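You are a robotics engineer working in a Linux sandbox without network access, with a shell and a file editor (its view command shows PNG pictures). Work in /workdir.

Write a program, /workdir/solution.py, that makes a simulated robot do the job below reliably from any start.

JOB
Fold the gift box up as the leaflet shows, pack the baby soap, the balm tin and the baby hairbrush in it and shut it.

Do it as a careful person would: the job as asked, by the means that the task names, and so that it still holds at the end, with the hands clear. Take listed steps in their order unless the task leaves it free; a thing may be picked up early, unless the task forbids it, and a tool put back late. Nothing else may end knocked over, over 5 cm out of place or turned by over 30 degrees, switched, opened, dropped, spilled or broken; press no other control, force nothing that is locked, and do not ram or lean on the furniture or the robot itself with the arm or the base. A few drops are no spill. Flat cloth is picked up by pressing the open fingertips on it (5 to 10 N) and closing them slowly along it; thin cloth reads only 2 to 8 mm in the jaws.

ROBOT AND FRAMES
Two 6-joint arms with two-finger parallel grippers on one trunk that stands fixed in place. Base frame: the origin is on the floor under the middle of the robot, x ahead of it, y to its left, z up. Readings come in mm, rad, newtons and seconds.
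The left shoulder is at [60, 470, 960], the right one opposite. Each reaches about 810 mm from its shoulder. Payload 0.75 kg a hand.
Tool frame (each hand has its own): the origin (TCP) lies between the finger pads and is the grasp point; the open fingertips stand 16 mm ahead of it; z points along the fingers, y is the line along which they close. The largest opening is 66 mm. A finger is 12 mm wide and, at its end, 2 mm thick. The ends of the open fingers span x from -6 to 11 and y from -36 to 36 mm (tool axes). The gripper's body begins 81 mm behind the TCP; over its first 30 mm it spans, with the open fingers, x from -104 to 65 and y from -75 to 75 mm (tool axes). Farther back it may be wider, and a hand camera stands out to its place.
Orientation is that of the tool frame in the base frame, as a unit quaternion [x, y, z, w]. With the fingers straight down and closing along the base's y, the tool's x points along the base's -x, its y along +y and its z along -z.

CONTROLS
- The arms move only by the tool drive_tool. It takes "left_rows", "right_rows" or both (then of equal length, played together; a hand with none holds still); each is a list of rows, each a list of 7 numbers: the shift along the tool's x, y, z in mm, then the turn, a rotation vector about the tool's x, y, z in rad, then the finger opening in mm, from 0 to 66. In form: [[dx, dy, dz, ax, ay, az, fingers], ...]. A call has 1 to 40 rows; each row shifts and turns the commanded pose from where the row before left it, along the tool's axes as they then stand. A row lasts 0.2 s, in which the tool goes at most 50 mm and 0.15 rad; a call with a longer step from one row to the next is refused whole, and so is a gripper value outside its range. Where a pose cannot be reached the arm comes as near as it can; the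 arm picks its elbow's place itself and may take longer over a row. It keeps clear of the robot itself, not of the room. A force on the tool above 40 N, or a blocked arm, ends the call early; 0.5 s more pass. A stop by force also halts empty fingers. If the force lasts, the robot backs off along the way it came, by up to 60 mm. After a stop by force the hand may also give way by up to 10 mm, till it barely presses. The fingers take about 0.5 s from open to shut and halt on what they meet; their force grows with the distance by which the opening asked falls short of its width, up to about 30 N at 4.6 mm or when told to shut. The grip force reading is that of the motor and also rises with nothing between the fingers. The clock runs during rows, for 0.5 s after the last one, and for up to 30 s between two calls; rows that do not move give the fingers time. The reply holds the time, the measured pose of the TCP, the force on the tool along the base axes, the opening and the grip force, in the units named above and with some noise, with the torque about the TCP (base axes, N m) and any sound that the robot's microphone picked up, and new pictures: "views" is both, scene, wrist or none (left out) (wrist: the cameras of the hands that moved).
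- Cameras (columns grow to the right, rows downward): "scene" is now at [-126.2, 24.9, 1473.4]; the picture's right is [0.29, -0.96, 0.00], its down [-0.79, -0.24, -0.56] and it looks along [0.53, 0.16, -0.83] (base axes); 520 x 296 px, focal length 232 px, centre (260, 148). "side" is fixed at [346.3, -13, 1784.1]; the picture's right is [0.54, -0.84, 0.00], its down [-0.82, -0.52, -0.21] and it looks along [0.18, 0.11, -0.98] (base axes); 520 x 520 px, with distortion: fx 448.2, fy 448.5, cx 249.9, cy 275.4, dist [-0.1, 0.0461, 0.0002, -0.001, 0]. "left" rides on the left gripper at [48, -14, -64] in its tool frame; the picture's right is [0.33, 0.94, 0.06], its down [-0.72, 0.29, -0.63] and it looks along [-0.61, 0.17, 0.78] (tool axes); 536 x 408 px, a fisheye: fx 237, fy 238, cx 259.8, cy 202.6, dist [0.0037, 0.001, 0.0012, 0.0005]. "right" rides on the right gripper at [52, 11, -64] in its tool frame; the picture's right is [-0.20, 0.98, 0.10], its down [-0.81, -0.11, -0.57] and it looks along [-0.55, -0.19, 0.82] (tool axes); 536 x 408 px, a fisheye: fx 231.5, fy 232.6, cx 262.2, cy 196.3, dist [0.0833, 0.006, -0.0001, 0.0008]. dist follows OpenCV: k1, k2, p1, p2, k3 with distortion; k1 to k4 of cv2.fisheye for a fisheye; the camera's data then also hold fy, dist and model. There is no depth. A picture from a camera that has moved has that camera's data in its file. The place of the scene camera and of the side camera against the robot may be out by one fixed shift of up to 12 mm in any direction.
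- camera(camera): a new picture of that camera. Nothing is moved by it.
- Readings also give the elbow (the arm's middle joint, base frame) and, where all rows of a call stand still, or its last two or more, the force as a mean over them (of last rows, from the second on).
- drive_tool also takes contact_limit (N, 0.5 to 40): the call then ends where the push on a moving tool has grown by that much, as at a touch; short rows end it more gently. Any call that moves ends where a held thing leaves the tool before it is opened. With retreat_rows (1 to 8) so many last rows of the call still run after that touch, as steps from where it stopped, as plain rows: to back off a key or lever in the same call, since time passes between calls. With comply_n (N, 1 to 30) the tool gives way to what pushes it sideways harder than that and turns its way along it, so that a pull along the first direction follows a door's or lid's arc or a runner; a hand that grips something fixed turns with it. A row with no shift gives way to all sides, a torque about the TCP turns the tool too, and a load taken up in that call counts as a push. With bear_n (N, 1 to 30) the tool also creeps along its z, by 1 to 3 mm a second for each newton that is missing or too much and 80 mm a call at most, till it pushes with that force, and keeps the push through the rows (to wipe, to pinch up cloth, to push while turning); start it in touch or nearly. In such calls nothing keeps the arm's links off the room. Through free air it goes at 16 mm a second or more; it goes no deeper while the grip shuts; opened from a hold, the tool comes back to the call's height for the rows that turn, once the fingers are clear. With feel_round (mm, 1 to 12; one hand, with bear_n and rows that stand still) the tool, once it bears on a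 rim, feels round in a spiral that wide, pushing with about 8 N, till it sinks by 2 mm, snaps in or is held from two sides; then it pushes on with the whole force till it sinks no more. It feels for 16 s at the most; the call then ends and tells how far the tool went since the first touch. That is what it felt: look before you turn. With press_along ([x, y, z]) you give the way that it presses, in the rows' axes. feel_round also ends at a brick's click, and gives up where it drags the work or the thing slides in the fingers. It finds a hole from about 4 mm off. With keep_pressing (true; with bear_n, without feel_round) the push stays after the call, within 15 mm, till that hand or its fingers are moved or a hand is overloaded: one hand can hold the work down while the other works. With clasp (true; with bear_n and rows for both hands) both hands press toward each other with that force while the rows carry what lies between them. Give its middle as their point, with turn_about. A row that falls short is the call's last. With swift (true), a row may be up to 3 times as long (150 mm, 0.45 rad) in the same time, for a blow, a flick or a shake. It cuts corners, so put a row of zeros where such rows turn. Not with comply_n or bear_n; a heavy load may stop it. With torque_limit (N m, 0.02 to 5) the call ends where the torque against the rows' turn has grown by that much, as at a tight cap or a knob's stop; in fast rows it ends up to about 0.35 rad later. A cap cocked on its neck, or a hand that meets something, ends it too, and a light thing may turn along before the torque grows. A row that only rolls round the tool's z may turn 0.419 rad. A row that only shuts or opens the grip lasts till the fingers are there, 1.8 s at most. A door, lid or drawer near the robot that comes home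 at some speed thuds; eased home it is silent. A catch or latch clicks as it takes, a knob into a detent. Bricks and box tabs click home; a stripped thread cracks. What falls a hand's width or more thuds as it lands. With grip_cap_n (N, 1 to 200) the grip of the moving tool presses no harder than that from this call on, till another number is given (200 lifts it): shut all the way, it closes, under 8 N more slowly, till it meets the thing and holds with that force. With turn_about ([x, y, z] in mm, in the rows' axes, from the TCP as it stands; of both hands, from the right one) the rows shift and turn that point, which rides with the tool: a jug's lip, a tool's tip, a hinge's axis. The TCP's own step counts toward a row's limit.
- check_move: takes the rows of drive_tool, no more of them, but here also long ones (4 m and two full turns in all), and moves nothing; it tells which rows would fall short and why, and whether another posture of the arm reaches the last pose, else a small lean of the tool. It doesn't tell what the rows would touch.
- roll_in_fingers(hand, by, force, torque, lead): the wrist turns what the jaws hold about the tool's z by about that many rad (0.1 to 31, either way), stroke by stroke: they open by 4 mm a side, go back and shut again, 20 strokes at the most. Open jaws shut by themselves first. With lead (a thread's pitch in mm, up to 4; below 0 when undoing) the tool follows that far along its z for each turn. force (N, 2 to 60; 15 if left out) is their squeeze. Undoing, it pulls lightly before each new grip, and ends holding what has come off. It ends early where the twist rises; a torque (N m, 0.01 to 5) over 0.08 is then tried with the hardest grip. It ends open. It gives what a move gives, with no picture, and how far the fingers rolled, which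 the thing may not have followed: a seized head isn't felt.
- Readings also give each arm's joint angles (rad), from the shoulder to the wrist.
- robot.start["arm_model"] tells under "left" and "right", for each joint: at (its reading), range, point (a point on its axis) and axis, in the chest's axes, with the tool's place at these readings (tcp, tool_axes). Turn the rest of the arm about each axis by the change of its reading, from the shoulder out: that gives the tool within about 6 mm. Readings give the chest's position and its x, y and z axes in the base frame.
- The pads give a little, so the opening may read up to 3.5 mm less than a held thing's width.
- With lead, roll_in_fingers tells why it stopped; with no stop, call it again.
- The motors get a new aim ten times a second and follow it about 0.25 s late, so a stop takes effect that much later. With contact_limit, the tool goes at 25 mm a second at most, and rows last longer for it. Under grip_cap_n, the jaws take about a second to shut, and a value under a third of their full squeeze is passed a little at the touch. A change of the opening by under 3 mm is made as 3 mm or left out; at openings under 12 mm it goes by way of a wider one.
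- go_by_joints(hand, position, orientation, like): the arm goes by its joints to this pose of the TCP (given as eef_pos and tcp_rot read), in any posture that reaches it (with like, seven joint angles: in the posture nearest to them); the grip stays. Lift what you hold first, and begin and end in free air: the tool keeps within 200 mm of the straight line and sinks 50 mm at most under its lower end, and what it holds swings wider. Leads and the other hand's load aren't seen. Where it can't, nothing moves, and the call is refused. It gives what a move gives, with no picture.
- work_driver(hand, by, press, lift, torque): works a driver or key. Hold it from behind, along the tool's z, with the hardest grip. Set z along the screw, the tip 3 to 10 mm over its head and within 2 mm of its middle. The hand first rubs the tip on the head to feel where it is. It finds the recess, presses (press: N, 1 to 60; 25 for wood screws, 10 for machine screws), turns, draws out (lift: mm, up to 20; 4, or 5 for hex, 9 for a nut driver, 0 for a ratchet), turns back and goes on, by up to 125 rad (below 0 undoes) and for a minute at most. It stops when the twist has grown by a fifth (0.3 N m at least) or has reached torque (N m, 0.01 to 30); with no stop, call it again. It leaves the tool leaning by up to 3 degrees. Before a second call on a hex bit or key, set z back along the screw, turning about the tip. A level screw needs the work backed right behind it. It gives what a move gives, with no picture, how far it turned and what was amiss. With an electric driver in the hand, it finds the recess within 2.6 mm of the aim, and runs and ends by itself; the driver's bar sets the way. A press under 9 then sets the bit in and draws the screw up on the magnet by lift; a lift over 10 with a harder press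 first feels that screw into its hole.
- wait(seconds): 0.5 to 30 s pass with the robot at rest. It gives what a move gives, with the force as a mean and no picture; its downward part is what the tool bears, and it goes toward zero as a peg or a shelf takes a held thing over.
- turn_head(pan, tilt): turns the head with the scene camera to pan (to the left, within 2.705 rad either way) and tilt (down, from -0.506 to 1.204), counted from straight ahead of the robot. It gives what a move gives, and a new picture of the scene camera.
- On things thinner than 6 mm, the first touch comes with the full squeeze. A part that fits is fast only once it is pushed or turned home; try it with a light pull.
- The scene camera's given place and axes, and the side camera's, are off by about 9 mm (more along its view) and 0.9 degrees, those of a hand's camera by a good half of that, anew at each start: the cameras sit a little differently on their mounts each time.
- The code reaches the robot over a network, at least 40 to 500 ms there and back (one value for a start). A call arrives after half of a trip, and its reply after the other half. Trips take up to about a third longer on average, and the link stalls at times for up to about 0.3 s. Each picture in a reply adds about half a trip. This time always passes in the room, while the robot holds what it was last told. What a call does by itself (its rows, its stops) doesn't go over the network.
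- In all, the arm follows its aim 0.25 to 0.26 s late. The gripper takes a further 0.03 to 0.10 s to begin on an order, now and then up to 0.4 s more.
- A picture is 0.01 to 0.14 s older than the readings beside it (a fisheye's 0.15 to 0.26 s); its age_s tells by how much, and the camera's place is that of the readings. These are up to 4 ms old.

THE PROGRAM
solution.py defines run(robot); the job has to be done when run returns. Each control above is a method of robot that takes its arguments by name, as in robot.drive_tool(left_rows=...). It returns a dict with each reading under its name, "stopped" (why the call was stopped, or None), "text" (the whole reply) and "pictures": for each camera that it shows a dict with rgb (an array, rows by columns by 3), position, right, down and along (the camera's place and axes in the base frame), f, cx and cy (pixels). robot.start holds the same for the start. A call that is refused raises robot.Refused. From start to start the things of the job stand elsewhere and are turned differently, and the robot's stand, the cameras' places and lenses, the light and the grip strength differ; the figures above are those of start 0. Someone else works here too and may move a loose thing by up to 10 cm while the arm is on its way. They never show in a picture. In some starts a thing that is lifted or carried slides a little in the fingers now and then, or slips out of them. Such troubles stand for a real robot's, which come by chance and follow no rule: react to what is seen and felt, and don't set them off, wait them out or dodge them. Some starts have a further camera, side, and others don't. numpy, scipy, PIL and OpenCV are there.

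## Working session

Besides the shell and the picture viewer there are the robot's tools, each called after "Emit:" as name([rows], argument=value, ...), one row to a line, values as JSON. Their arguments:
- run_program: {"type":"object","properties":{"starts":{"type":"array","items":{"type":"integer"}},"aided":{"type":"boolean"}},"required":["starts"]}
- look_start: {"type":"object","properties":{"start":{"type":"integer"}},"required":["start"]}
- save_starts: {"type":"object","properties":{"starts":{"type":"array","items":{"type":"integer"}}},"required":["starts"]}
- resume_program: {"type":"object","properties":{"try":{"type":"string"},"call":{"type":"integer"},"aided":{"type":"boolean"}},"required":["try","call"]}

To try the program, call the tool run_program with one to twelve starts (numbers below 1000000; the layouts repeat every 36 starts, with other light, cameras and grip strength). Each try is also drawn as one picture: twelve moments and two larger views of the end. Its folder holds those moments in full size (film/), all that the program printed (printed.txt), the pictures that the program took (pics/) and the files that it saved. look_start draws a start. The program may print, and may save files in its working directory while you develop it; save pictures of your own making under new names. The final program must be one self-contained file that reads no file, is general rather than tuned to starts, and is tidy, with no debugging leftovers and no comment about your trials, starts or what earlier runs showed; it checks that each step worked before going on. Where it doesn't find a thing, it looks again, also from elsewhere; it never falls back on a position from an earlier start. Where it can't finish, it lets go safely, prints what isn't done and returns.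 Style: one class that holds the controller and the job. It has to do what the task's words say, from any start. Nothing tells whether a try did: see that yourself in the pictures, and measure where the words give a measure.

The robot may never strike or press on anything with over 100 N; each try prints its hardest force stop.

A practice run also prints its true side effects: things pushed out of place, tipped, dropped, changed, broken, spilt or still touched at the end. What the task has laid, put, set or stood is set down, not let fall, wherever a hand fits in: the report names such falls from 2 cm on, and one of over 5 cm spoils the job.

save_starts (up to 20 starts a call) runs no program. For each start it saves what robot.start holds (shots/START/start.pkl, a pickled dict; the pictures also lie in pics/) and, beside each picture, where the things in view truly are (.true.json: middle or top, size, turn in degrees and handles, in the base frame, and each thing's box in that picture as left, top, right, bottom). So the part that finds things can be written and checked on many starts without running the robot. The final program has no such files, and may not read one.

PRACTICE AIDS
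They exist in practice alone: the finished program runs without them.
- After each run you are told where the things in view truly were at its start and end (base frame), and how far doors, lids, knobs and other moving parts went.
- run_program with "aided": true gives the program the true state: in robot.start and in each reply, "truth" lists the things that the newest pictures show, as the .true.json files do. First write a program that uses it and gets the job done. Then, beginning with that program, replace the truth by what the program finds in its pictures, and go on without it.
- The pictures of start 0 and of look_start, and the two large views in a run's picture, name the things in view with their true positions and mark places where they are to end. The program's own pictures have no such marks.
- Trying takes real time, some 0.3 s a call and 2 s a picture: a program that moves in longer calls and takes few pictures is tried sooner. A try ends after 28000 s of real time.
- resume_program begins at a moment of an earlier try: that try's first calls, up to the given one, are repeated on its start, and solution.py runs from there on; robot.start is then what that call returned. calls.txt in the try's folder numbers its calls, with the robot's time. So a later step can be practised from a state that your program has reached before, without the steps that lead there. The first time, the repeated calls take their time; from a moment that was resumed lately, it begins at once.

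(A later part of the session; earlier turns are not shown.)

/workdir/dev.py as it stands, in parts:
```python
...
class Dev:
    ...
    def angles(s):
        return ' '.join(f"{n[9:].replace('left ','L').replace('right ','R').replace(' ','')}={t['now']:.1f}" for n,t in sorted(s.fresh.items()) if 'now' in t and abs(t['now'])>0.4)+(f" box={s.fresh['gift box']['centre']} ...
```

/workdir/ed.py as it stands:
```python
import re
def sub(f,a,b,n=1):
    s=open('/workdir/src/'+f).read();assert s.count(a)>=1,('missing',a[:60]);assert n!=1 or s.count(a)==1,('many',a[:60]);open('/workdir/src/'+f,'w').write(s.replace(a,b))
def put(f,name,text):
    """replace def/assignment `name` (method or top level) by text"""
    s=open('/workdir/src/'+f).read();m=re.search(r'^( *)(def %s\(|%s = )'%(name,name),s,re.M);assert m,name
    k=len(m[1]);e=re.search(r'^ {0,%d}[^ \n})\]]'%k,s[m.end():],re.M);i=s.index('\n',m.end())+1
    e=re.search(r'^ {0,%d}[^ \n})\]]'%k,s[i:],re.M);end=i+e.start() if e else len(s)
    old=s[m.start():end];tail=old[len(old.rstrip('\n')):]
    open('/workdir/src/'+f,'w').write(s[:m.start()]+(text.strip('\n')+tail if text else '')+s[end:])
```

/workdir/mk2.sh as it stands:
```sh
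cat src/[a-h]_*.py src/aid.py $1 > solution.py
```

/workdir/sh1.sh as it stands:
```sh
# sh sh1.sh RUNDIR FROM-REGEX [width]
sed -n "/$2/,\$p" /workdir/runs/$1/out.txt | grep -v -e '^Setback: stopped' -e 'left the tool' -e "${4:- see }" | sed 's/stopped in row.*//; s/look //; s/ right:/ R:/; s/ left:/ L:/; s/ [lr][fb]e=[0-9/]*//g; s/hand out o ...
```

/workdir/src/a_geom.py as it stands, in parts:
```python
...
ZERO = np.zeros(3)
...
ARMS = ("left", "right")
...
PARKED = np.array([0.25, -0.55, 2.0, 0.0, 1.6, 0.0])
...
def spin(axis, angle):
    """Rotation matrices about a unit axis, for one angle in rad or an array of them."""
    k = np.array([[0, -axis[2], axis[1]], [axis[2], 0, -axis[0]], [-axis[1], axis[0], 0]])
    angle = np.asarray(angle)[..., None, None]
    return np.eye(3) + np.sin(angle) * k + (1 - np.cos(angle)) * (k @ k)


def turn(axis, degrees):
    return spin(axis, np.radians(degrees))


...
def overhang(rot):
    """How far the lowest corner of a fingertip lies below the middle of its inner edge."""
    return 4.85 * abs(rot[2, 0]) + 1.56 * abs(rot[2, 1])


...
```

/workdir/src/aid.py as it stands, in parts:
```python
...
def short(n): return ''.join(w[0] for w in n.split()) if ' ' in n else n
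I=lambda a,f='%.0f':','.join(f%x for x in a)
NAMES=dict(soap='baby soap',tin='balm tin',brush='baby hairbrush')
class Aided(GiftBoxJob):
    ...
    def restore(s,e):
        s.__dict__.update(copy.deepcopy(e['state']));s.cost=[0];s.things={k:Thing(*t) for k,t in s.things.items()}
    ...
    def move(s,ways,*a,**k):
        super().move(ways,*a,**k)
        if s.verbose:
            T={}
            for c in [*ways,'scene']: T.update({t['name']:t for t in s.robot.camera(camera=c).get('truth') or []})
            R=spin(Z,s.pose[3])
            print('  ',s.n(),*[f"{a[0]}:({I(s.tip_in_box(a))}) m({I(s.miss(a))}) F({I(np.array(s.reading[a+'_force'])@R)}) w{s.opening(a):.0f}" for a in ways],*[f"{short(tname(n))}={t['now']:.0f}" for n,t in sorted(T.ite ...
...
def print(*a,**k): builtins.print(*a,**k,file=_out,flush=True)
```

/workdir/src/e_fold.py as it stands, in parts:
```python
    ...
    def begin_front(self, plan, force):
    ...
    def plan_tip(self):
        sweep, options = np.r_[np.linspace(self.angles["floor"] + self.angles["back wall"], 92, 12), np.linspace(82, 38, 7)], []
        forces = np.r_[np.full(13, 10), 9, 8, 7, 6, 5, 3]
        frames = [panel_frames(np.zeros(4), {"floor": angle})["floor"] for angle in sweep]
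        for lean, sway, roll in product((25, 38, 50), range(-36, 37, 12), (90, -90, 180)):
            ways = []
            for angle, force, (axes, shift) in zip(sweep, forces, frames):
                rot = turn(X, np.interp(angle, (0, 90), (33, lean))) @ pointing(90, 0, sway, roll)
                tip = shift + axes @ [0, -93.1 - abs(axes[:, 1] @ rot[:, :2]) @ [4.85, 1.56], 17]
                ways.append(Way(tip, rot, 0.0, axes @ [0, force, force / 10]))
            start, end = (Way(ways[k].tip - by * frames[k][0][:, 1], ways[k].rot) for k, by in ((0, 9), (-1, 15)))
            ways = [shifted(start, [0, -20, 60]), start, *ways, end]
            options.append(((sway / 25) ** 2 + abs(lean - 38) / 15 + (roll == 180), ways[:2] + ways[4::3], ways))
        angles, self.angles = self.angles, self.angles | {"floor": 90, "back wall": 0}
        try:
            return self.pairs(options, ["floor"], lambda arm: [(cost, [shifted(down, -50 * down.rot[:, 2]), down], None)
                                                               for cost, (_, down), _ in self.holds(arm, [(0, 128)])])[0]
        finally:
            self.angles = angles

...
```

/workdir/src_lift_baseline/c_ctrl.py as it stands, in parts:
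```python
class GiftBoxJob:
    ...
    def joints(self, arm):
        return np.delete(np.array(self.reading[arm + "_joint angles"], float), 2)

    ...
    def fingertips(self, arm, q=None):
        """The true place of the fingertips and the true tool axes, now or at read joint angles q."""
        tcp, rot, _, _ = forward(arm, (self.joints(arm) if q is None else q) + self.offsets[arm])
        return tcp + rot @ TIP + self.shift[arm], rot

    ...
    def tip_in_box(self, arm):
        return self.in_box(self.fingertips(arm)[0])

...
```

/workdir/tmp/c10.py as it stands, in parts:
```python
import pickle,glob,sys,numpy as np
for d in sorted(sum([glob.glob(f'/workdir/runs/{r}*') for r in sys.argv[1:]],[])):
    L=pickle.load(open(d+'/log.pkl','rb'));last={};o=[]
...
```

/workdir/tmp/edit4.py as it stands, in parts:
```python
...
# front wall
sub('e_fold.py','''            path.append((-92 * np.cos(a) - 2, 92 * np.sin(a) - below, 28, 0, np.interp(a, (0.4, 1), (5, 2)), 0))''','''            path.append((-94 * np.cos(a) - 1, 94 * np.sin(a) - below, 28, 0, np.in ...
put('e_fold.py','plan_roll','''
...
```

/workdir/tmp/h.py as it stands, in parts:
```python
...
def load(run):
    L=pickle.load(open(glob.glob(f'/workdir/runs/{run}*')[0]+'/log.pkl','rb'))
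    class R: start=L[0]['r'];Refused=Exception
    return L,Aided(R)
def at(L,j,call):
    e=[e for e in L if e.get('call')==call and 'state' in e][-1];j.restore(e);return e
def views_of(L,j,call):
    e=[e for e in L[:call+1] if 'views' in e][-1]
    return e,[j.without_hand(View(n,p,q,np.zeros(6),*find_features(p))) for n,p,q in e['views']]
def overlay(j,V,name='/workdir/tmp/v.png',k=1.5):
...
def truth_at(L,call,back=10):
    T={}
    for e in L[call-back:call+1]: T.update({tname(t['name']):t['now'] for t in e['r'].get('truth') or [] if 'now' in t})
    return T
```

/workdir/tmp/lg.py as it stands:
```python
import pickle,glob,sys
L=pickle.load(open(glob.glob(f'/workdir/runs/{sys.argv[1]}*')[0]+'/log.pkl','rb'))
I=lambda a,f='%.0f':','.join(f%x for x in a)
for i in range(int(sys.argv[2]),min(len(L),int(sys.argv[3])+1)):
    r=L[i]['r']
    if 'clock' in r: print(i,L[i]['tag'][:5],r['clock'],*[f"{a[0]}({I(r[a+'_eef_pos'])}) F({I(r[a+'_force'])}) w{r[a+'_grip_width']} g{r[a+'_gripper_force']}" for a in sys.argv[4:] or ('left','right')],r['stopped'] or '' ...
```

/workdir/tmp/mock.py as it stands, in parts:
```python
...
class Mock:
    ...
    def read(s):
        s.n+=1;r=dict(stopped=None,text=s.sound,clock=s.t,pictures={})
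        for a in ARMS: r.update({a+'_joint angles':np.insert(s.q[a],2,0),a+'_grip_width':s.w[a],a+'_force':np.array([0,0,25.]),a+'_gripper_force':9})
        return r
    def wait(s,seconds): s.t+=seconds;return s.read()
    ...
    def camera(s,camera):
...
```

```bash
cd /workdir && grep -v '^   [0-9]' runs/103_start182/out.txt | sed 's/stopped in row.*//; s/look //; s/ right:/ R:/; s/ left:/ L:/; s/ [lr][fb]e=[-0-9/]*//g' | grep -v '^Setback: *$' | awk '{ if (NR<16 || $0 ~ /!|Setback|slide|tow|shut|tray|back wall|bend|pack|Giving/) print}' | cut -c1-130
```

```text
37 cal 235,349,750,3 err -1,-8,0 -0.9,-0.3,-0.8,5.6,3.5,-0.1 9,2,-1 0.5,0.8,-0.0,-4.0,-0.4,-0.2 -9,-1,1 cpu 4
44 see soap 401,-78,86 0.78 err -4,1,-1
50 see tin 356,105,0 0.81 err -3,-1
56 see brush 500,40,274 0.77 err -4,-5,0
60 see soap 401,-76,86 0.83 err -4,2,-1
72 laid soap 670,-250,0
78 see brush 501,41,274 0.74 err -3,-4,0
93 laid brush 490,-310,180
99 see tin 355,103,0 0.69 err -3,-3
113 laid tin 270,-310,90
116 slide from 235,349,750,3 gap 165,-389,0,12 l(50,280)401 r(50,-170)423
   ! 128 row 25 (right hand): the arm was blocked (hand on something outside)
136 slide from 314,72,750,0 gap 86,-112,0,15 l(0,280)122 r(0,-170)168
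209 cal 397,-35,751,14 err -2,-9,1 -1.1,-0.8,-0.5,5.4,3.6,0.0 10,0,-2 0.4,0.4,0.2,-4.2,-0.4,0.0 -9,0,2 cpu 44
221 right side 3 L: 230 rs=0
523 slide from 417,-22,751,15 gap -17,-98,0,-0 l(0,280)98 r(0,-170)99
   ! 761 heard: click, click
816 back wall 5 R: 826 floor=-0 bw=32
866 back wall 5 R: 876 floor=32 bw=-1
936 back wall 5 R: 946 d(0,-3,-0,0) floor=35 bw=1
   ! 999 row 2 (left hand): 40 N 
999 right wing 2 L: Setback: 
1051 back wall 7 R: 1061 d(7,-6,0,3) floor=36 bw=1
1108 tow from 412,-129,751,23 gap 33,9,0,-8 2 right
1314 set the tray down 1 R: 1323 d(-0,-4,-0,0) floor=-1 bw=31/34 lid=3/-1 flap=67/64
1338 pack the brush 0 R: 1347 d(1,6,-0,-0) bw=30/34 lid=4/-1 flap=68/64
1364 pack the soap 0 R: 1373 bw=29/34 lid=4/-1 flap=69/64
1390 pack the tin 0 R: 1399 bw=30/34 lid=4/-1 flap=70/64
1427 shut the lid 2 L: 1437 rs=93/89 fw=82/89 bw=60/51 lid=39/47 lw=99/96 flap=79/50
1463 shut the lid 2 L: 1473 d(17,-45,-0,-1) rs=93/90 fw=89 bw=78/40 lid=0/38 lw=95 flap=120/56
1499 shut the lid 15 L: 1509 d(13,-93,-0,-3) rs=93/90 bw=41 lid=40 lw=101/96 flap=67/63
1510 tow from 484,-255,751,9 gap -69,195,0,-9 3 right
1520 tow from 437,-64,751,82 gap -22,4,0,-82 6 right
1529 tow from 591,-81,751,-79 gap -176,21,0,79 5 right
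1540 tow from 426,-25,751,-77 gap -11,-35,0,77 3 left
1552 tow from 422,-17,751,-7 gap -7,-43,0,7 3 right
1561 tow from 422,-60,751,76 gap -7,-0,0,-76 5 right
1571 tow from 423,-73,751,-87 gap -8,13,0,87 3 right
1603 shut the lid 0 L: Setback: the card jams
1620 pack the brush 0 R: Setback: the brush is out of reach
1635 pack the brush 0 R: Setback: the brush is out of reach
1650 pack the brush 0 R: Setback: the brush is out of reach
1665 pack the brush 0 R: Setback: the brush is out of reach
1680 pack the brush 0 R: Setback: the brush is out of reach
1696 pack the brush 0 R: Setback: the brush is out of reach
1711 pack the brush 0 R: Setback: the brush is out of reach
1726 pack the brush 0 R: Setback: the brush is out of reach
Giving up: could not pack the brush. Not done: pack the brush, shut the lid.
```

View /workdir/runs/103_start182/film.png

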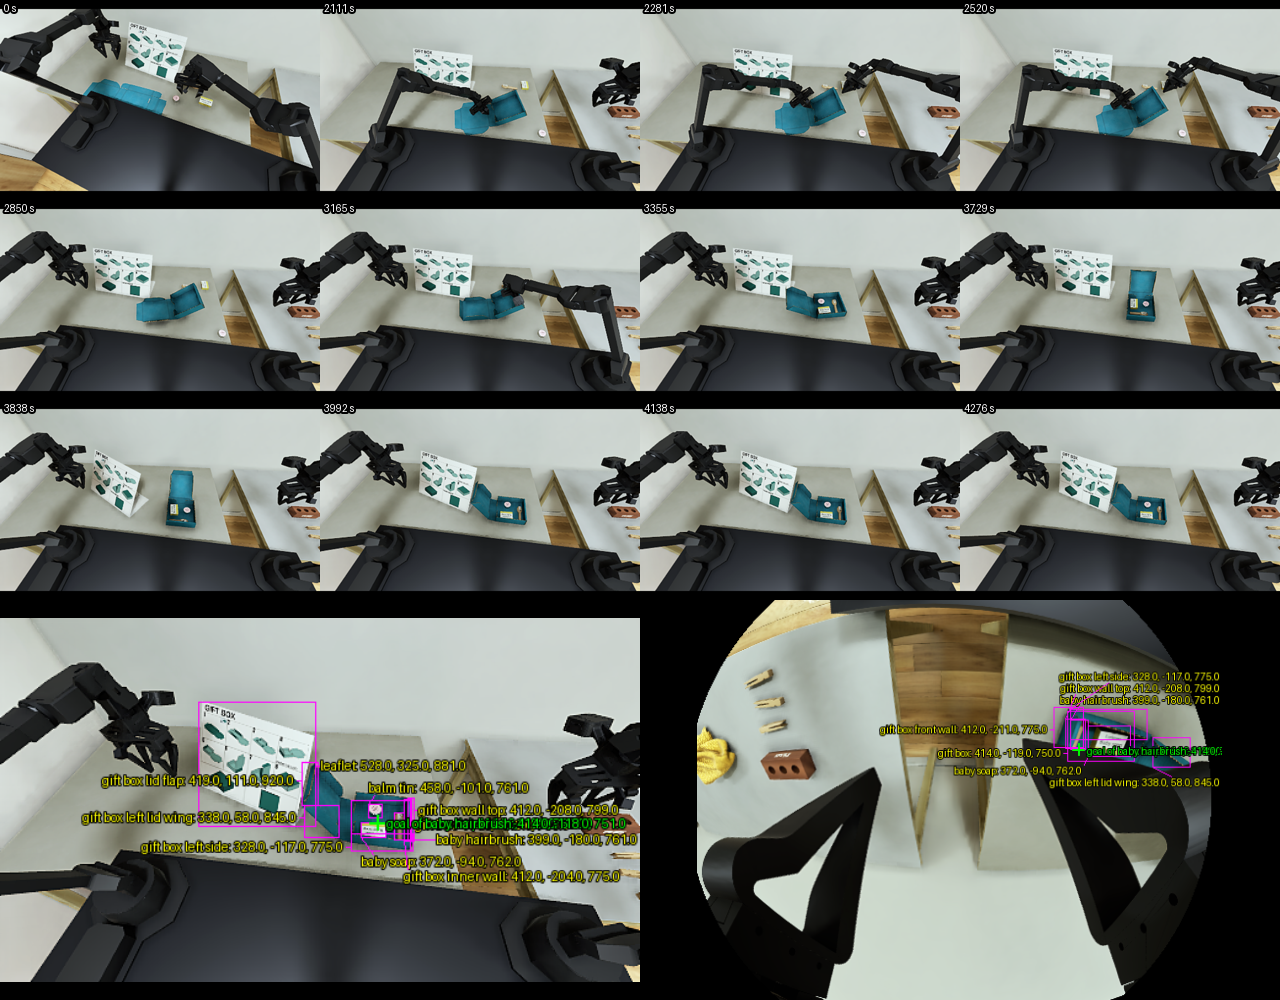

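```bash
cd /workdir && export OMP_NUM_THREADS=1; cat > tmp/q1.py <<'E'
exec(open('/workdir/tmp/h.py').read())
L,j=load('103_start182');last=None
for i,e in enumerate(L):
    for t in e['r'].get('truth') or []:
        if t['name']=='leaflet':
            c=I([*t['centre'],t['yaw']])
            if c!=last: print(prev if last else '',i,c)
            last=c;prev=i
at(L,j,1399)
for i in range(1400,1428):
    j.reading=r=L[i]['r'];R=spin(Z,j.pose[3]);print(i,*[f"{a[0]}({I(j.tip_in_box(a))}) F({I(np.array(r[a+'_force'])@R)})" for a in ARMS])
for c in (1399,1437): print({short(k):v for k,v in truth_at(L,c).items()})
E
python tmp/q1.py; grep -v '^   [0-9]' runs/103_start182/out.txt | sed -n '/^816 back/,/^1314/p' | sed 's/stopped in row.*//; s/look //; s/ right:/ R:/; s/ left:/ L:/; s/ [lr][fb]e=[-0-9/]*//g' | cut -c1-80 | sed 's/ [LR]: [0-9]*//; s/ wing//' | tr '\n' ';'
```

```text
 0 603,370,881,-95
1540 1550 508,400,881,-121
1585 1609 528,325,881,-109
1400 l(-79,554,320) F(0,-0,-1) r(-35,-8,115) F(-2,-2,0)
1401 l(-79,554,320) F(-0,-1,-2) r(-35,-8,115) F(-2,-2,0)
816 back wall 5 floor=-0 bw=32;866 back wall 5 floor=32 bw=-1;889 right 3 bw=25 rw=1;936 back wall 5 d(0,-3,-0,0) floor=35 bw=1;957 right 4 d(2,-1,-0,1) floor=34 bw=1 rw=16/14;980 right 3 floor=33 bw=1 rw=32;   ! 999 row 2 (left hand): 40 N ;999 right 2Setback: ;1011 d(-1,-1,-0,3) rw=50;1051 back wall 7 d(7,-6,0,3) floor=36 bw=1;1075 right 0 floor=36 ls=94/91 bw=1 rw=75;1097 right 0 floor=36 ls=91 bw=1 rw=99/97;1108 tow from 412,-129,751,23 gap 33,9,0,-8 2 right;1125 look;1137 left 5 floor=35 bw=1 lw=20;1158 left 5 floor=34 bw=1 lw=33;1178 left 5 d(4,-1,-0,-2) floor=33 bw=1 lw=57/55;1201 left 1 floor=33 bw=1 lw=88;1224 left 0 floor=33 bw=0 lw=95;1245 flap 0 floor=17/34 fw=94/89 bw=1 flap=21/23;1266 flap 0 floor=33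 rs=92/90 fw=89 lw=99/96 flap=39;1288 flap 0 rs=93/90 flap=69/64;1314 set the tray down 1 d(-0,-4,-0,0) floor=-1 bw=31/34 lid=3/-1 flap=6;Traceback (most recent call last):
  File "/workdir/tmp/q1.py", line 11, in <module>
    j.reading=r=L[i]['r'];R=spin(Z,j.pose[3]);print(i,*[f"{a[0]}({I(j.tip_in_box(a))}) F({I(np.array(r[a+'_force'])@R)})" for a in ARMS])
                                                                    ~~~~~~~~~~~~^^^
  File "<string>", line 609, in tip_in_box
  File "<string>", line 595, in fingertips
  File "<string>", line 568, in joints
KeyError: 'left_joint angles'
```

```bash
cd /workdir && for r in 182 190; do grep -B16 -m1 ' back wall [0-9]' runs/103_start$r/out.txt | sed 's/ w[0-9]*//g; s/ [lr][fb]e=[-0-9/]*//g' | tail -11 | cut -c1-100; done; for d in runs/103_start{188,190,195,196,207,213}; do echo "== $d"; grep -v '^   [0-9]' $d/out.txt | sed -n '/ back wall [0-9]/,$p' | grep -E '!|Setback|back wall|tray|shut the|tow|bend' | sed 's/stopped in row.*//; s/look //; s/ right:/ R:/; s/ left:/ L:/; s/ [lr][fb]e=[-0-9/]*//g' | cut -c1-90; done
```

```text
   788 l:(1,127,5) m(1,-1,0) F(1,-4,13)
   792 r:(-0,-102,18) m(-0,2,1) F(-2,-1,1)
   795 r:(2,-93,19) m(2,1,2) F(-1,-10,2)
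   798 r:(2,-78,75) m(2,3,5) F(4,-10,1) bw=18
   801 r:(1,-10,156) m(1,4,3) F(4,-3,3) bw=50
   804 r:(1,115,185) m(1,0,1) F(-0,-1,8) bw=91
   807 r:(-1,-42,129) m(-1,2,2) F(-3,-4,5) bw=37
   810 r:(-1,-55,138) m(-1,1,1) F(1,0,-1) bw=32
   813 r:(-1,-54,180) m(1,1,2) F(0,0,-2) bw=32
   816 l:(2,127,78) m(2,-1,3) F(1,-0,-1) bw=33
816 backall 5 right: 826 look floor=-0 bw=32
   791 l:(1,127,4) m(1,-1,-1) F(3,-2,16)
   795 r:(0,-104,19) m(0,-0,2) F(-1,-2,0)
   798 r:(-0,-93,20) m(-0,1,3) F(-2,-10,1)
   801 r:(-2,-79,75) m(-2,3,5) F(0,-5,-0) bw=15
   804 r:(-1,-15,155) m(-1,-1,1) F(-2,-8,6) bw=45
   807 r:(-1,115,189) m(-1,-0,3) F(0,1,10) bw=88
   810 r:(-1,-44,132) m(-1,1,4) F(1,1,0) bw=34
   813 r:(-1,-57,139) m(-1,-1,2) F(2,3,-1) bw=30
   816 r:(-2,-58,179) m(-1,-1,0) F(-1,1,-1) bw=30
   819 l:(3,131,71) m(2,1,-3) F(-0,-0,-1) bw=32
819 backall 4 right: 830 look floor=-0 bw=31
== runs/103_start188
776 back wall 3 R: 787 floor=32
852 back wall 3 R: 864 d(0,-5,0,0) floor=35
1200 tow from 379,76,740,28 gap 21,-56,0,-28 2 right
1251 shut the lid 4 L: 1262 d(-2,4,-0,-0) bw=87 lid=91/95 lw=94/97 flap=67/85
== runs/103_start190
819 back wall 4 R: 830 floor=-0 bw=31
872 back wall 3 R: 883 floor=32
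944 back wall 2 R: 955 d(4,-5,0,2) floor=35
1100 back wall 3 R: 1111 floor=37
1275 set the tray down 3 L: 1287 floor=-0 fw=88 bw=33/35
1405 shut the lid 0 L: 1416 fw=86/89 bw=90/88 lid=89/95 lw=93/97 rw=97/94 flap=72/85
== runs/103_start195
775 back wall 3 R: 785 floor=0 bw=31 lw=3/0
823 back wall 3 R: 833 d(3,-5,-0,1) floor=0 bw=31 lw=4/0
872 back wall 2 R: 882 floor=31 lw=4/0
940 back wall 3 R: 950 d(1,-6,0,1) floor=35 lw=3/0 rw=19/15
1030 tow from 414,3,741,15 gap 1,17,0,-15 1 left
1240 back wall 5 R: 1250 floor=35 rs=90 lid=3/-1
1264 flap 0 L:    ! 1271 row 24 (left hand): the arm was blocked (hand on something outsid
Setback: 
1393 shut the lid 4 L: 1403 bw=88 lid=90/95 rw=100/95 flap=72/85
== runs/103_start196
789 back wall 2 R: 799 floor=0 bw=30
838 back wall 2 R: 848 d(5,-5,-0,3) floor=32 ls=94/90
909 back wall 3 R: 919 floor=35 ls=93/90
1081 back wall 3 R: 1091 floor=37 lw=74/70
1193 set the tray down 1 R: 1202 d(-4,-4,-0,-0) floor=-0 bw=31/34 lid=2/-1
   ! 1241 row 7 (right hand): the held thing left the tool
1244 pack the soap 0 R: Setback: 
1345 shut the lid 5 L: 1355 rs=93/90 bw=89/88 lid=95 lw=100/96 rw=104/95 flap=62/85
== runs/103_start207
705 back wall 4 R: 716 floor=0 bw=31
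758 back wall 3 R: 769 d(6,-7,-0,3) floor=33
833 back wall 4 R: 843 d(2,-3,-0,1) floor=36
1091 back wall 7 R: 1101 d(-11,-69,-0,-4) floor=-0 bw=28 flap=37/44
1141 back wall 6 R: 1151 d(6,-48,-0,1) floor=-0 bw=20/23 lid=0/-4 flap=42/46
   ! 1164 row 4 (left hand): the held thing left the tool
1165 pack the brush 0 R: Setback: 
   ! 1192 row 4 (left hand): the held thing left the tool
1193 pack the brush 0 R: Setback: 
   ! 1221 row 4 (left hand): the held thing left the tool
1222 pack the brush 0 R: Setback: 
1345 shut the lid 1 L: 1355 bw=87 lid=97/95 rw=100/95 flap=45/85
== runs/103_start213
839 back wall 3 R: 849 floor=0 bw=32
890 back wall 3 R: 900 floor=32
964 back wall 2 R: 974 floor=35 rw=22
1035 tow from 402,31,734,11 gap 13,-11,0,-11 1 left
1197 set the tray down 3 L: 1206 floor=-0 ls=91 bw=31/33
   ! 1247 row 35 (right hand): the held thing left the tool
   ! 1247 heard: thud
1249 pack the soap 2 R: Setback: 
   ! 1309 row 6 (right hand): the held thing left the tool
1311 pack the tin 2 R: Setback: 
1387 shut the lid 1 L: 1398 bw=88 lid=91/95 flap=64/85
```

```bash
cd /workdir && export OMP_NUM_THREADS=1; cat > tmp/bx.py <<'E'
# python tmp/bx.py RUN LOOKCALL a b : both tips and forces in the box frame
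exec(open('/workdir/tmp/h.py').read())
L,j=load(sys.argv[1]);c,a,b=map(int,sys.argv[2:5]);at(L,j,c)
print(I(j.pose*[1,1,1,57.3]),*[f"{short(k)}={j.angles[k]:.0f}/{v:.0f}" for k,v in truth_at(L,c).items() if k in('back wall','lid','flap','left wing','right wing')])
for i in range(a,b+1):
    r=L[i]['r']
    if 'left_force' in r: j.reading=r;R=spin(Z,j.pose[3]);print(i,*[f"{a[0]}({I(j.tip_in_box(a))}) F({I(np.array(r[a+'_force'])@R)})" for a in ARMS if not abs(j.joints(a)-PARKED).max()<.1])
E
python tmp/bx.py 103_start182 1399 1410 1427; python tmp/bx.py 103_start213 $(grep -B6 'shut the lid' runs/103_start213/out.txt | grep -o '[0-9]* look' | head -1 | cut -d' ' -f1) 1374 1386
```

```text
451,-116,751,13 bw=30/34 lid=4/-1 rw=98/97 flap=70/64 lw=99/96
1410 l(1,58,125) F(-0,1,2) r(-3,-89,50) F(-1,-4,13)
1411 l(1,58,125) F(-0,2,2) r(-3,-89,50) F(-0,-4,12)
1412 l(1,58,125) F(0,2,2) r(-2,-89,74) F(0,-1,-1)
1413 l(1,58,125) F(-0,2,2) r(1,-155,87) F(4,-0,-2)
1414 l(-0,61,100) F(-0,-0,2) r(1,-155,87) F(3,-0,-2)
1415 l(-1,70,78) F(2,-4,2) r(1,-155,87) F(3,-0,-2)
1416 l(0,64,71) F(-2,3,3) r(1,-155,87) F(3,0,-1)
1417 l(1,58,68) F(-3,5,7) r(1,-155,87) F(2,0,-2)
1418 l(2,57,69) F(-2,6,7) r(1,-155,87) F(3,-1,-1)
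1419 l(2,57,67) F(0,2,11) r(1,-155,87) F(4,-0,-2)
1420 l(3,58,67) F(0,1,9) r(-3,-110,61) F(-2,-0,0)
1421 l(3,58,67) F(0,1,11) r(0,-111,61) F(-3,-0,-0)
1422 l(2,58,67) F(-1,2,9) r(-2,-75,53) F(-1,-3,-1)
1423 l(4,54,67) F(-4,11,23) r(-2,-75,54) F(0,-3,-1)
1424 l(4,54,66) F(-3,8,21) r(1,-154,88) F(3,0,-1)
1425 l(2,58,39) F(-2,2,16) r(1,-154,88) F(4,-0,-2)
1426 l(1,65,54) F(1,-4,-1) r(1,-154,88) F(2,0,-0)
1427 l(2,64,126) F(1,-1,-2) r(1,-154,88) F(3,0,-1)
413,26,734,-1 bw=29/33 lw=96/97 flap=46/45 lid=3/-1 rw=96/96
1374 l(-0,61,96) F(1,-1,2) r(-0,-166,103) F(2,2,-1)
1375 l(-1,71,73) F(-1,-1,3) r(-0,-166,103) F(3,1,-2)
1376 l(-0,68,64) F(-3,3,2) r(-0,-166,103) F(2,1,-1)
1377 l(-0,63,56) F(-3,2,2) r(-0,-166,103) F(2,2,-1)
1378 l(-0,63,56) F(-2,3,2) r(-0,-166,103) F(2,2,-1)
1379 l(-0,63,56) F(-3,3,3) r(-0,-166,103) F(3,2,-2)
1380 l(0,63,56) F(-2,2,2) r(1,-123,76) F(-2,-2,0)
1381 l(0,63,56) F(-2,2,2) r(-0,-122,75) F(-2,-1,1)
1382 l(1,63,57) F(-3,5,7) r(2,-80,55) F(-3,-5,-1)
1383 l(3,61,46) F(-3,5,13) r(2,-81,52) F(-1,-7,-3)
1384 l(2,62,41) F(-0,-0,4) r(1,-165,103) F(3,2,-1)
1385 l(1,61,33) F(-3,3,16) r(1,-165,103) F(3,2,-0)
1386 l(1,69,43) F(2,-2,-2) r(1,-165,103) F(2,2,-1)
```

```bash
cd /workdir && export OMP_NUM_THREADS=1; python tmp/bx.py 103_start182 1437 1443 1458; cat > tmp/q1.py <<'E'
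exec(open('/workdir/tmp/h.py').read())
L,j=load('103_start182')
at(L,j,1473);e,V=views_of(L,j,1473);overlay(j,V,k=1)
E
python tmp/q1.py
```

```text
454,-118,751,12 lid=39/47 rw=100/97 lw=99/96 flap=79/50 bw=60/51
1443 l(2,168,264) F(-2,2,-1) r(-2,-87,52) F(-1,-3,11)
1444 l(0,172,175) F(1,0,0) r(-2,-87,52) F(-2,-3,11)
1445 l(5,61,140) F(-1,6,0) r(-1,-90,52) F(-4,-5,15)
1446 l(4,60,141) F(-1,4,-0) r(-1,-89,76) F(-0,-1,-2)
1447 l(4,60,141) F(-0,4,-0) r(-1,-147,84) F(3,0,-1)
1448 l(4,59,116) F(-1,3,12) r(-1,-147,84) F(3,-0,-2)
1449 l(6,71,97) F(2,-0,7) r(-1,-147,84) F(3,1,-0)
1450 l(6,66,80) F(-1,6,10) r(-1,-147,84) F(4,0,-1)
1451 l(6,61,72) F(-2,6,8) r(-1,-147,84) F(2,-0,-1)
1452 l(6,61,71) F(-0,5,7) r(-1,-147,84) F(3,-1,-1)
1453 l(5,60,70) F(-0,4,12) r(-1,-147,84) F(4,1,-2)
1454 l(6,60,70) F(1,2,11) r(-2,-103,58) F(-3,0,1)
1455 l(6,60,69) F(1,4,12) r(-0,-102,59) F(-2,-1,0)
1456 l(6,60,69) F(0,1,10) r(-0,-102,58) F(0,1,0)
1457 l(6,60,69) F(1,3,10) r(-1,-102,58) F(-2,-0,-0)
1458 l(6,60,68) F(1,1,9) r(-4,-67,57) F(-4,-1,0)
```

View /workdir/tmp/v.png

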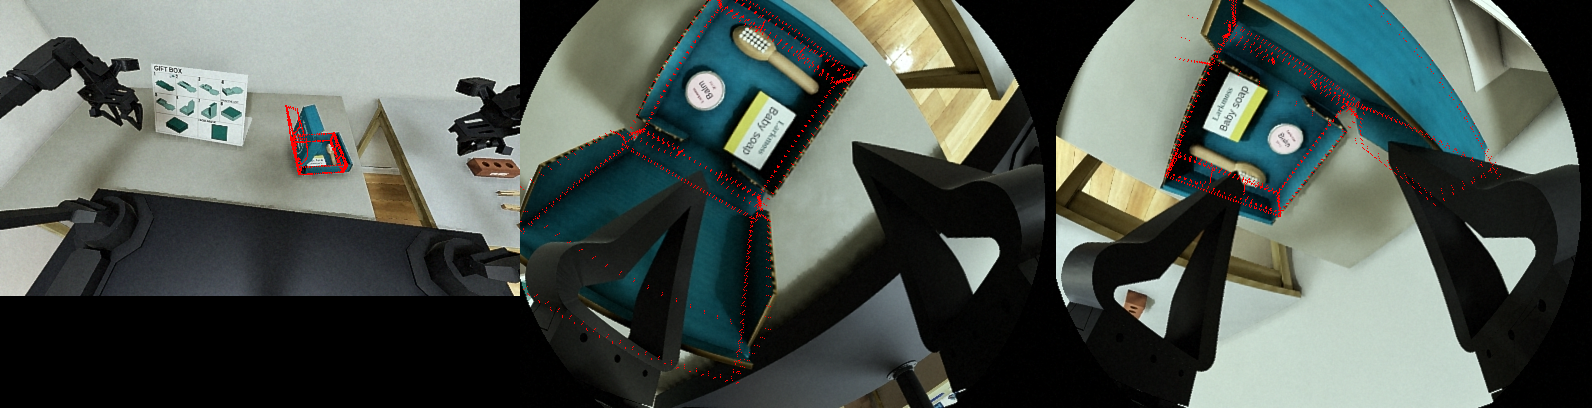

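```bash
cd /workdir && export OMP_NUM_THREADS=1
python tmp/lg.py 103_start207 1161 1164 left; python tmp/lg.py 103_start207 1190 1192 left; python tmp/lg.py 103_start213 1245 1247 right;python tmp/lg.py 103_start213 1307 1309 right; python tmp/lg.py 103_start196 1239 1241 right; sed -n '/^1141/,/^13[0-9]* pack/p' runs/103_start207/out.txt | grep brush | cut -c1-70; grep -h ' look' runs/103_start207/out.txt | grep -B1 -m1 'back wall' | cut -c1-80; cat xr.py
```

```text
1161 drive 2670.1 l(620,84,761) F(-5,4,4) w42.4 g0.5 
1162 drive 2672.2 l(621,82,756) F(-1,0,3) w20.4 g8.3 
1163 drive 2674.1 l(621,81,756) F(-2,1,4) w20.0 g7.5 
1164 drive 2676.4 l(616,84,796) F(-3,2,-1) w0.0 g18.2 stopped in row 4 (left hand): the held thing left the tool; the commanded pose is now the measured one
1190 drive 2728.9 l(624,83,756) F(-5,3,4) w20.4 g4.1 
1191 drive 2730.8 l(624,83,756) F(-5,2,5) w20.0 g8.1 
1192 drive 2732.8 l(622,84,802) F(2,-1,0) w0.0 g0.0 stopped in row 4 (left hand): the held thing left the tool; the commanded pose is now the measured one
1245 drive 2968.2 r(458,-338,752) F(-2,-1,2) w45.5 g8.1 
1246 drive 2970.3 r(459,-337,825) F(0,-0,-2) w45.5 g8.2 
1247 drive 2979.3 r(432,-169,1003) F(0,1,1) w13.8 g0.1 stopped in row 35 (right hand): the held thing left the tool; the commanded pose is now the measured one
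1307 drive 3125.7 r(323,-425,755) F(1,-0,-0) w51.7 g7.4 
1308 drive 3127.6 r(323,-425,755) F(0,0,0) w51.7 g7.4 
1309 drive 3130.7 r(326,-424,823) F(-0,-0,0) w22.4 g0.1 stopped in row 6 (right hand): the held thing left the tool; the commanded pose is now the measured one
1239 drive 2658.0 r(390,-380,757) F(-0,0,2) w46.6 g8.0 
1240 drive 2659.8 r(390,-380,757) F(0,0,3) w46.4 g7.3 
1241 drive 2661.5 r(392,-380,832) F(0,-0,-2) w42.9 g0.0 stopped in row 7 (right hand): the held thing left the tool; the commanded pose is now the measured one
1156 see brush 628,82,78 0.68 err 0,3,-3
1165 pack the brush 0 right: Setback: stopped in row 4 (left hand): th
1183 see brush 632,82,82 0.73 err 2,1,1
1186 see brush 632,83,80 0.66 err 3,2,-1
1193 pack the brush 0 right: Setback: stopped in row 4 (left hand): th
1211 see brush 636,80,80 0.75 err 2,1,-2
1214 see brush 636,82,82 0.65 err 2,3,0
1222 pack the brush 0 right: Setback: stopped in row 4 (left hand): th
1240 see brush 642,80,84 0.75 err 3,0,1
1243 see brush 640,80,82 0.67 err 1,0,-1
1254 laid brush 423,-35,6
1254 pack the brush 0 right: 1263 look
1266 see brush 427,-42,14 0.82 err -1,0,-1
1293 see brush 428,-39,16 0.80 err 2,2,1
657 press the tabs home 0 right: 666 look lbe=85/88 fw=89
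705 back wall 4 right: 716 look floor=0 bw=31
def run(robot):
    j=None
    for run_,call in RESUMES:
        L=pickle.load(open(f'/workdir/runs/{run_}/log.pkl','rb'));t=[e['r'] for e in L[:call+1] if 'left_eef_pos' in e['r']][-1];del L
        if all(np.abs(np.subtract(t[a+'_eef_pos'],robot.start[a+'_eef_pos'])).max()<3 for a in ARMS): j=Aided(robot,(run_,call));break
    try: body(j,run_,call)
    except Exception:
        import traceback;print(traceback.format_exc()[-300:])
    j.save()
```

```bash
cd /workdir && export OMP_NUM_THREADS=1; cat > tmp/c11.py <<'E'
# brush grasps: posture, place of the tips against the true brush, outcome
exec(open('/workdir/tmp/h.py').read())
for d in sorted(sum((glob.glob(f'/workdir/runs/{r}*') for r in sys.argv[1:]),[])):
    L,j=load(d.split('/')[-1]);T=None;B=None;R=[]
    for i,e in enumerate(L):
        if 'state' in e: j.restore(e)
        for t in e['r'].get('truth') or []:
            if t['name']=='baby hairbrush': T=t
        r=e['r']
        if 'left_force' not in r: continue
        if R and T:
            p=R[-1]
            for a in ARMS:
                if 12<p[a+'_grip_width']<27 and np.linalg.norm(np.subtract(p[a+'_eef_pos'],T['centre']))<45 and r[a+'_eef_pos'][2]-p[a+'_eef_pos'][2]>15:
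                    j.reading=p;tip,rot=j.fingertips(a);H=turn(Z,T['yaw']);m=H.T@rot
                    print(d[-3:],i,a[0],'lean %.0f sway %.0f yaw %.0f'%tuple(np.degrees(np.arcsin([m[0,2],abs(m[2,1]),m[0,1]]))),'z %.1f'%(tip[2]-j.pose[2]-overhang(rot)),'w',p[a+'_grip_width'],r[a+'_grip_width'],'Fz',p[a+'_force'][2])
        R.append(r)
E
python tmp/c11.py 103 102 | awk '$7>12 || $14<15'
```

```text
146 91 r lean -29 sway 22 yaw 1 z 1.7 w 15.4 15.4 Fz 1.6
150 104 r lean -0 sway 32 yaw 1 z 7.8 w 20.2 0.0 Fz 3.3
150 126 r lean -10 sway 37 yaw -2 z 8.9 w 20.2 15.9 Fz 4.8
164 143 r lean 28 sway 16 yaw -1 z 6.7 w 19.2 19.2 Fz 1.7
172 84 r lean -10 sway 18 yaw -0 z 3.3 w 15.3 15.3 Fz 3.7
175 107 r lean -9 sway 37 yaw 3 z 7.4 w 20.1 0.0 Fz 4.3
175 130 r lean -21 sway 35 yaw 3 z 7.9 w 18.9 0.0 Fz 6.0
175 152 r lean -31 sway 28 yaw 1 z 8.3 w 18.8 15.4 Fz 4.6
182 87 r lean -28 sway 16 yaw -0 z 0.4 w 15.5 15.5 Fz 3.1
190 82 r lean 10 sway 25 yaw 0 z 6.0 w 19.7 0.0 Fz 6.3
190 105 r lean 18 sway 30 yaw -5 z 6.9 w 20.7 0.0 Fz 3.8
190 127 r lean 19 sway 24 yaw 2 z 5.7 w 19.9 0.0 Fz 5.3
190 168 r lean 29 sway 22 yaw 1 z 5.2 w 15.4 15.4 Fz 2.8
207 1164 l lean -9 sway 31 yaw -2 z 7.0 w 20.0 0.0 Fz 4.1
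207 1192 l lean -9 sway 31 yaw -3 z 7.2 w 20.0 0.0 Fz 5.1
207 1221 l lean -8 sway 31 yaw -4 z 8.7 w 19.6 0.0 Fz 5.0
```

```bash
cd /workdir && cat xr.py > x2.py && cat >> x2.py <<'E'

RESUMES=[('103_start207',666)]
def body(j,run_,call):
    def bw(tag):
        T={t['name']:t for t in j.robot.camera(camera='left').get('truth') or []}
        print(tag,j.reading['clock'],T.get('gift box back wall',{}).get('now'))
    plan=j.plan_tip();arm,ways=j.begin_front(plan,18)
    j.move({arm: [ways[0]._replace(push=ZERO), ways[0]]}, pace=4)
    j.move({arm:ways[1:12]},pace=8)
    def back():
        j.move({arm:ways[12:-1]},pace=8);j.move({arm:ways[-1:]},pace=2)
    def up(): j.move({arm:ways[-2:10:-1]},pace=8)
    back();bw('once')
    up();j.reading=j.robot.wait(seconds=30);bw('held');j.reading=j.robot.wait(seconds=30);back();bw('after 60 s')
    for k in range(6): up();back();bw('cycle')
    up();j.reading=j.robot.wait(seconds=30);j.reading=j.robot.wait(seconds=30);back();bw('after 60 s')
    for k in range(4): j.reading=j.robot.wait(seconds=30);bw('rest')
E
sh mk2.sh x2.py
```

```text
(no output)
```

Emit:
resume_program(try="103_start207", call=666, aided=true)

```text
start 207: the program ran to its end; ended at 2107 s after 58 calls; force stops 0; side effects: gift box back is still touched; picture: runs/104_start207/film.png
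truly, at the start (base frame, mm): gift box middle [401.0, 158.0, 735.0], turned -6.0 degrees; baby soap middle [316.0, -126.0, 745.0], turned 115.0 degrees; gift box inside top [401.0, 159.0, 737.0], turned -6.0 degrees; balm tin middle [496.0, -125.0, 744.0], turned 2.0 degrees; baby hairbrush middle [629.0, 84.0, 744.0], turned 81.0 degrees; gift box inner wall middle [385.0, -13.0, 735.0], turned to 0.0 degrees (shut 90.0, open 0.0); gift box wall top middle [387.0, 14.0, 735.0], turned to -0.0 degrees (shut 90.0, open 0.0); gift box front wall middle [390.0, 42.0, 735.0], turned to -0.0 degrees (shut 90.0, open 0.0); gift box right front ear middle [500.0, 30.0, 735.0], turned to -0.0 degrees (shut 90.0, open 0.0); gift box left front ear middle [279.0, 52.0, 735.0], turned to -0.0 degrees (shut 90.0, open 0.0); gift box back wall middle [412.0, 274.0, 735.0], turned to -0.0 degrees (shut 90.0, open 0.0); gift box left side middle [290.0, 169.0, 735.0], turned to 0.0 degrees (shut 90.0, open 0.0); gift box left back ear middle [302.0, 284.0, 735.0], turned to 0.0 degrees (shut 90.0, open 0.0); gift box right side middle [512.0, 147.0, 735.0], turned to 0.0 degrees (shut 90.0, open 0.0); gift box right back ear middle [523.0, 262.0, 735.0], turned to 0.0 degrees (shut 90.0, open 0.0); gift box lid middle [423.0, 384.0, 735.0], turned to 0.0 degrees (shut 90.0, open 0.0)
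truly, at the end (base frame, mm): gift box middle [430.0, 54.0, 790.0], turned 3.0 degrees; baby soap middle [489.0, -346.0, 745.0], turned 1.0 degrees; gift box inside top [430.0, 56.0, 790.0], turned 3.0 degrees; balm tin middle [396.0, -327.0, 744.0], turned 2.0 degrees; baby hairbrush middle [629.0, 84.0, 744.0], turned 81.0 degrees; gift box back wall middle [425.0, 152.0, 735.0], turned to 36.6 degrees (shut 90.0, open 0.0); gift box front wall middle [433.0, -5.0, 865.0], turned to 89.4 degrees (shut 90.0, open 0.0); gift box inner wall middle [433.0, 0.0, 860.0], turned to 89.2 degrees (shut 90.0, open 0.0); gift box wall top middle [432.0, 12.0, 882.0], turned to 90.0 degrees (shut 90.0, open 0.0); gift box right back ear middle [485.0, 142.0, 757.0], turned to 89.8 degrees (shut 90.0, open 0.0); gift box left front ear middle [376.0, -6.0, 862.0], turned to 89.6 degrees (shut 90.0, open 0.0); gift box left back ear middle [367.0, 136.0, 756.0], turned to 88.8 degrees (shut 90.0, open 0.0); gift box right front ear middle [490.0, 0.0, 863.0], turned to 89.6 degrees (shut 90.0, open 0.0); gift box lid middle [419.0, 262.0, 735.0], turned to 0.1 degrees (shut 90.0, open 0.0); gift box right lid wing middle [520.0, 271.0, 735.0], turned to 0.1 degrees (shut 90.0, open 0.0); gift box left lid wing middle [318.0, 260.0, 735.0], turned to 0.1 degrees (shut 90.0, open 0.0)
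truly, parts that move: gift box inner wall turns from 90 (shut) to 0 (open) degrees: 0 at the start, 0 to 110.6 on the way, 89.2 at the end; gift box wall top turns from 90 (shut) to 0 (open) degrees: -0 at the start, -0.2 to 98 on the way, 90 at the end; gift box front wall turns from 90 (shut) to 0 (open) degrees: -0 at the start, -0.1 to 92.3 on the way, 89.4 at the end; gift box right front ear turns from 90 (shut) to 0 (open) degrees: -0 at the start, -71.9 to 169.6 on the way, 89.6 at the end; gift box left front ear turns from 90 (shut) to 0 (open) degrees: -0 at the start, -75.4 to 165.6 on the way, 89.6 at the end; gift box back wall turns from 90 (shut) to 0 (open) degrees: -0 at the start, -0.1 to 89.7 on the way, 36.6 at the end; gift box left side turns from 90 (shut) to 0 (open) degrees: 0 at the start, 0 to 160.1 on the way, 90.9 at the end; gift box left back ear turns from 90 (shut) to 0 (open) degrees: 0 at the start, -75.4 to 165 on the way, 88.8 at the end
```

```bash
cd /workdir && cat runs/104_start207/out.txt | tr '\n' ';'
```

```text
once 1740.3 30.3;held 1777.4 84.4;after 60 s 1816.8 31.0;cycle 1831.7 31.9;cycle 1846.6 32.5;cycle 1861.4 33.3;cycle 1876.3 34.1;cycle 1891.1 35.0;cycle 1906.0 35.8;after 60 s 1982.3 36.6;rest 2013.3 36.6;rest 2044.3 36.6;rest 2075.3 36.6;rest 2106.3 36.6;end 724 cpu 2;
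```

```bash
cd /workdir && python - <<'E'
from ed import *
sub('e_fold.py','self.angles["back wall"], 92, 12), np.linspace(82, 38, 7)]','self.angles["back wall"], 93, 12), np.linspace(84, 38, 7)]')
E
cat xr.py > x2.py && cat >> x2.py <<'E'

RESUMES=[('103_start207',666)]
def body(j,run_,call):
    def bw(tag):
        T={t['name']:t for t in j.robot.camera(camera='left').get('truth') or []}
        print(tag,T.get('gift box back wall',{}).get('now'),*[I(j.reading[a+'_force']) for a in ARMS if tag=='top'])
    plan=j.plan_tip();arm,ways=j.begin_front(plan,18)
    j.move({arm: [ways[0]._replace(push=ZERO), ways[0]]}, pace=4)
    j.move({arm:ways[1:12]},pace=8);bw('top')
    def back():
        j.move({arm:ways[12:-1]},pace=12);j.move({arm:ways[-1:]},pace=3)
    def up(): j.move({arm:ways[-2:10:-1]},pace=12)
    back();bw('once')
    for k in range(16):
        up()
        if k%5==0: bw('top')
        back();bw('')
E
sh mk2.sh x2.py
```

```text
(no output)
```

Emit:
resume_program(try="103_start207", call=666, aided=true)

```text
start 207: the program ran to its end; ended at 1960 s after 82 calls; force stops 0; side effects: gift box back is still touched; picture: runs/105_start207/film.png
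truly, at the start (base frame, mm): gift box middle [401.0, 158.0, 735.0], turned -6.0 degrees; baby soap middle [316.0, -126.0, 745.0], turned 115.0 degrees; gift box inside top [401.0, 159.0, 737.0], turned -6.0 degrees; balm tin middle [496.0, -125.0, 744.0], turned 2.0 degrees; baby hairbrush middle [629.0, 84.0, 744.0], turned 81.0 degrees; gift box inner wall middle [385.0, -13.0, 735.0], turned to 0.0 degrees (shut 90.0, open 0.0); gift box wall top middle [387.0, 14.0, 735.0], turned to -0.0 degrees (shut 90.0, open 0.0); gift box front wall middle [390.0, 42.0, 735.0], turned to -0.0 degrees (shut 90.0, open 0.0); gift box right front ear middle [500.0, 30.0, 735.0], turned to -0.0 degrees (shut 90.0, open 0.0); gift box left front ear middle [279.0, 52.0, 735.0], turned to -0.0 degrees (shut 90.0, open 0.0); gift box back wall middle [412.0, 274.0, 735.0], turned to -0.0 degrees (shut 90.0, open 0.0); gift box left side middle [290.0, 169.0, 735.0], turned to 0.0 degrees (shut 90.0, open 0.0); gift box left back ear middle [302.0, 284.0, 735.0], turned to 0.0 degrees (shut 90.0, open 0.0); gift box right side middle [512.0, 147.0, 735.0], turned to 0.0 degrees (shut 90.0, open 0.0); gift box right back ear middle [523.0, 262.0, 735.0], turned to 0.0 degrees (shut 90.0, open 0.0); gift box lid middle [423.0, 384.0, 735.0], turned to 0.0 degrees (shut 90.0, open 0.0)
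truly, at the end (base frame, mm): gift box middle [435.0, 59.0, 794.0], turned 5.0 degrees; baby soap middle [489.0, -346.0, 745.0], turned 1.0 degrees; gift box inside top [435.0, 61.0, 794.0], turned 5.0 degrees; balm tin middle [396.0, -327.0, 744.0], turned 2.0 degrees; baby hairbrush middle [629.0, 84.0, 744.0], turned 81.0 degrees; gift box back wall middle [427.0, 154.0, 735.0], turned to 39.4 degrees (shut 90.0, open 0.0); gift box front wall middle [440.0, 4.0, 871.0], turned to 89.4 degrees (shut 90.0, open 0.0); gift box inner wall middle [439.0, 10.0, 867.0], turned to 89.5 degrees (shut 90.0, open 0.0); gift box wall top middle [438.0, 22.0, 888.0], turned to 89.6 degrees (shut 90.0, open 0.0); gift box right back ear middle [487.0, 148.0, 757.0], turned to 89.9 degrees (shut 90.0, open 0.0); gift box left back ear middle [369.0, 138.0, 756.0], turned to 88.8 degrees (shut 90.0, open 0.0); gift box lid middle [418.0, 265.0, 736.0], turned to 0.1 degrees (shut 90.0, open 0.0); gift box right lid wing middle [518.0, 277.0, 736.0], turned to 0.1 degrees (shut 90.0, open 0.0); gift box left lid wing middle [317.0, 260.0, 736.0], turned to 0.1 degrees (shut 90.0, open 0.0); gift box right side middle [520.0, 82.0, 813.0], turned to 89.2 degrees (shut 90.0, open 0.0); gift box left side middle [347.0, 68.0, 813.0], turned to 89.2 degrees (shut 90.0, open 0.0)
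truly, parts that move: gift box inner wall turns from 90 (shut) to 0 (open) degrees: 0 at the start, 0 to 89.5 on the way, 89.5 at the end; gift box wall top turns from 90 (shut) to 0 (open) degrees: -0 at the start, -0 to 90.6 on the way, 89.6 at the end; gift box front wall turns from 90 (shut) to 0 (open) degrees: -0 at the start, -0 to 90.5 on the way, 89.4 at the end; gift box right front ear turns from 90 (shut) to 0 (open) degrees: -0 at the start, -0 to -0 on the way, -0 at the end; gift box left front ear turns from 90 (shut) to 0 (open) degrees: -0 at the start, -0 to -0 on the way, -0 at the end; gift box back wall turns from 90 (shut) to 0 (open) degrees: -0 at the start, -0 to 91.3 on the way, 39.4 at the end; gift box left side turns from 90 (shut) to 0 (open) degrees: 0 at the start, 0 to 91.1 on the way, 89.2 at the end; gift box left back ear turns from 90 (shut) to 0 (open) degrees: 0 at the start, 0 to 112.3 on the way, 88.8 at the end
```

```bash
cd /workdir && cat runs/105_start207/out.txt | tr '\n' ';'
```

```text
top 90.2 -1,1,17 -2,-1,8;once 30.6;top 85.5 -1,1,17 -1,-2,8; 31.3; 32.0; 32.5; 33.1; 33.9;top 89.7 -0,1,17 -2,-2,9; 35.1; 36.2; 36.7; 37.9; 38.6;top 91.3 -3,4,19 -3,-4,10; 39.1; 39.2; 39.2; 39.3; 39.4;top 91.3 -3,5,20 -0,-2,8; 39.4;end 748 cpu 2;
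```

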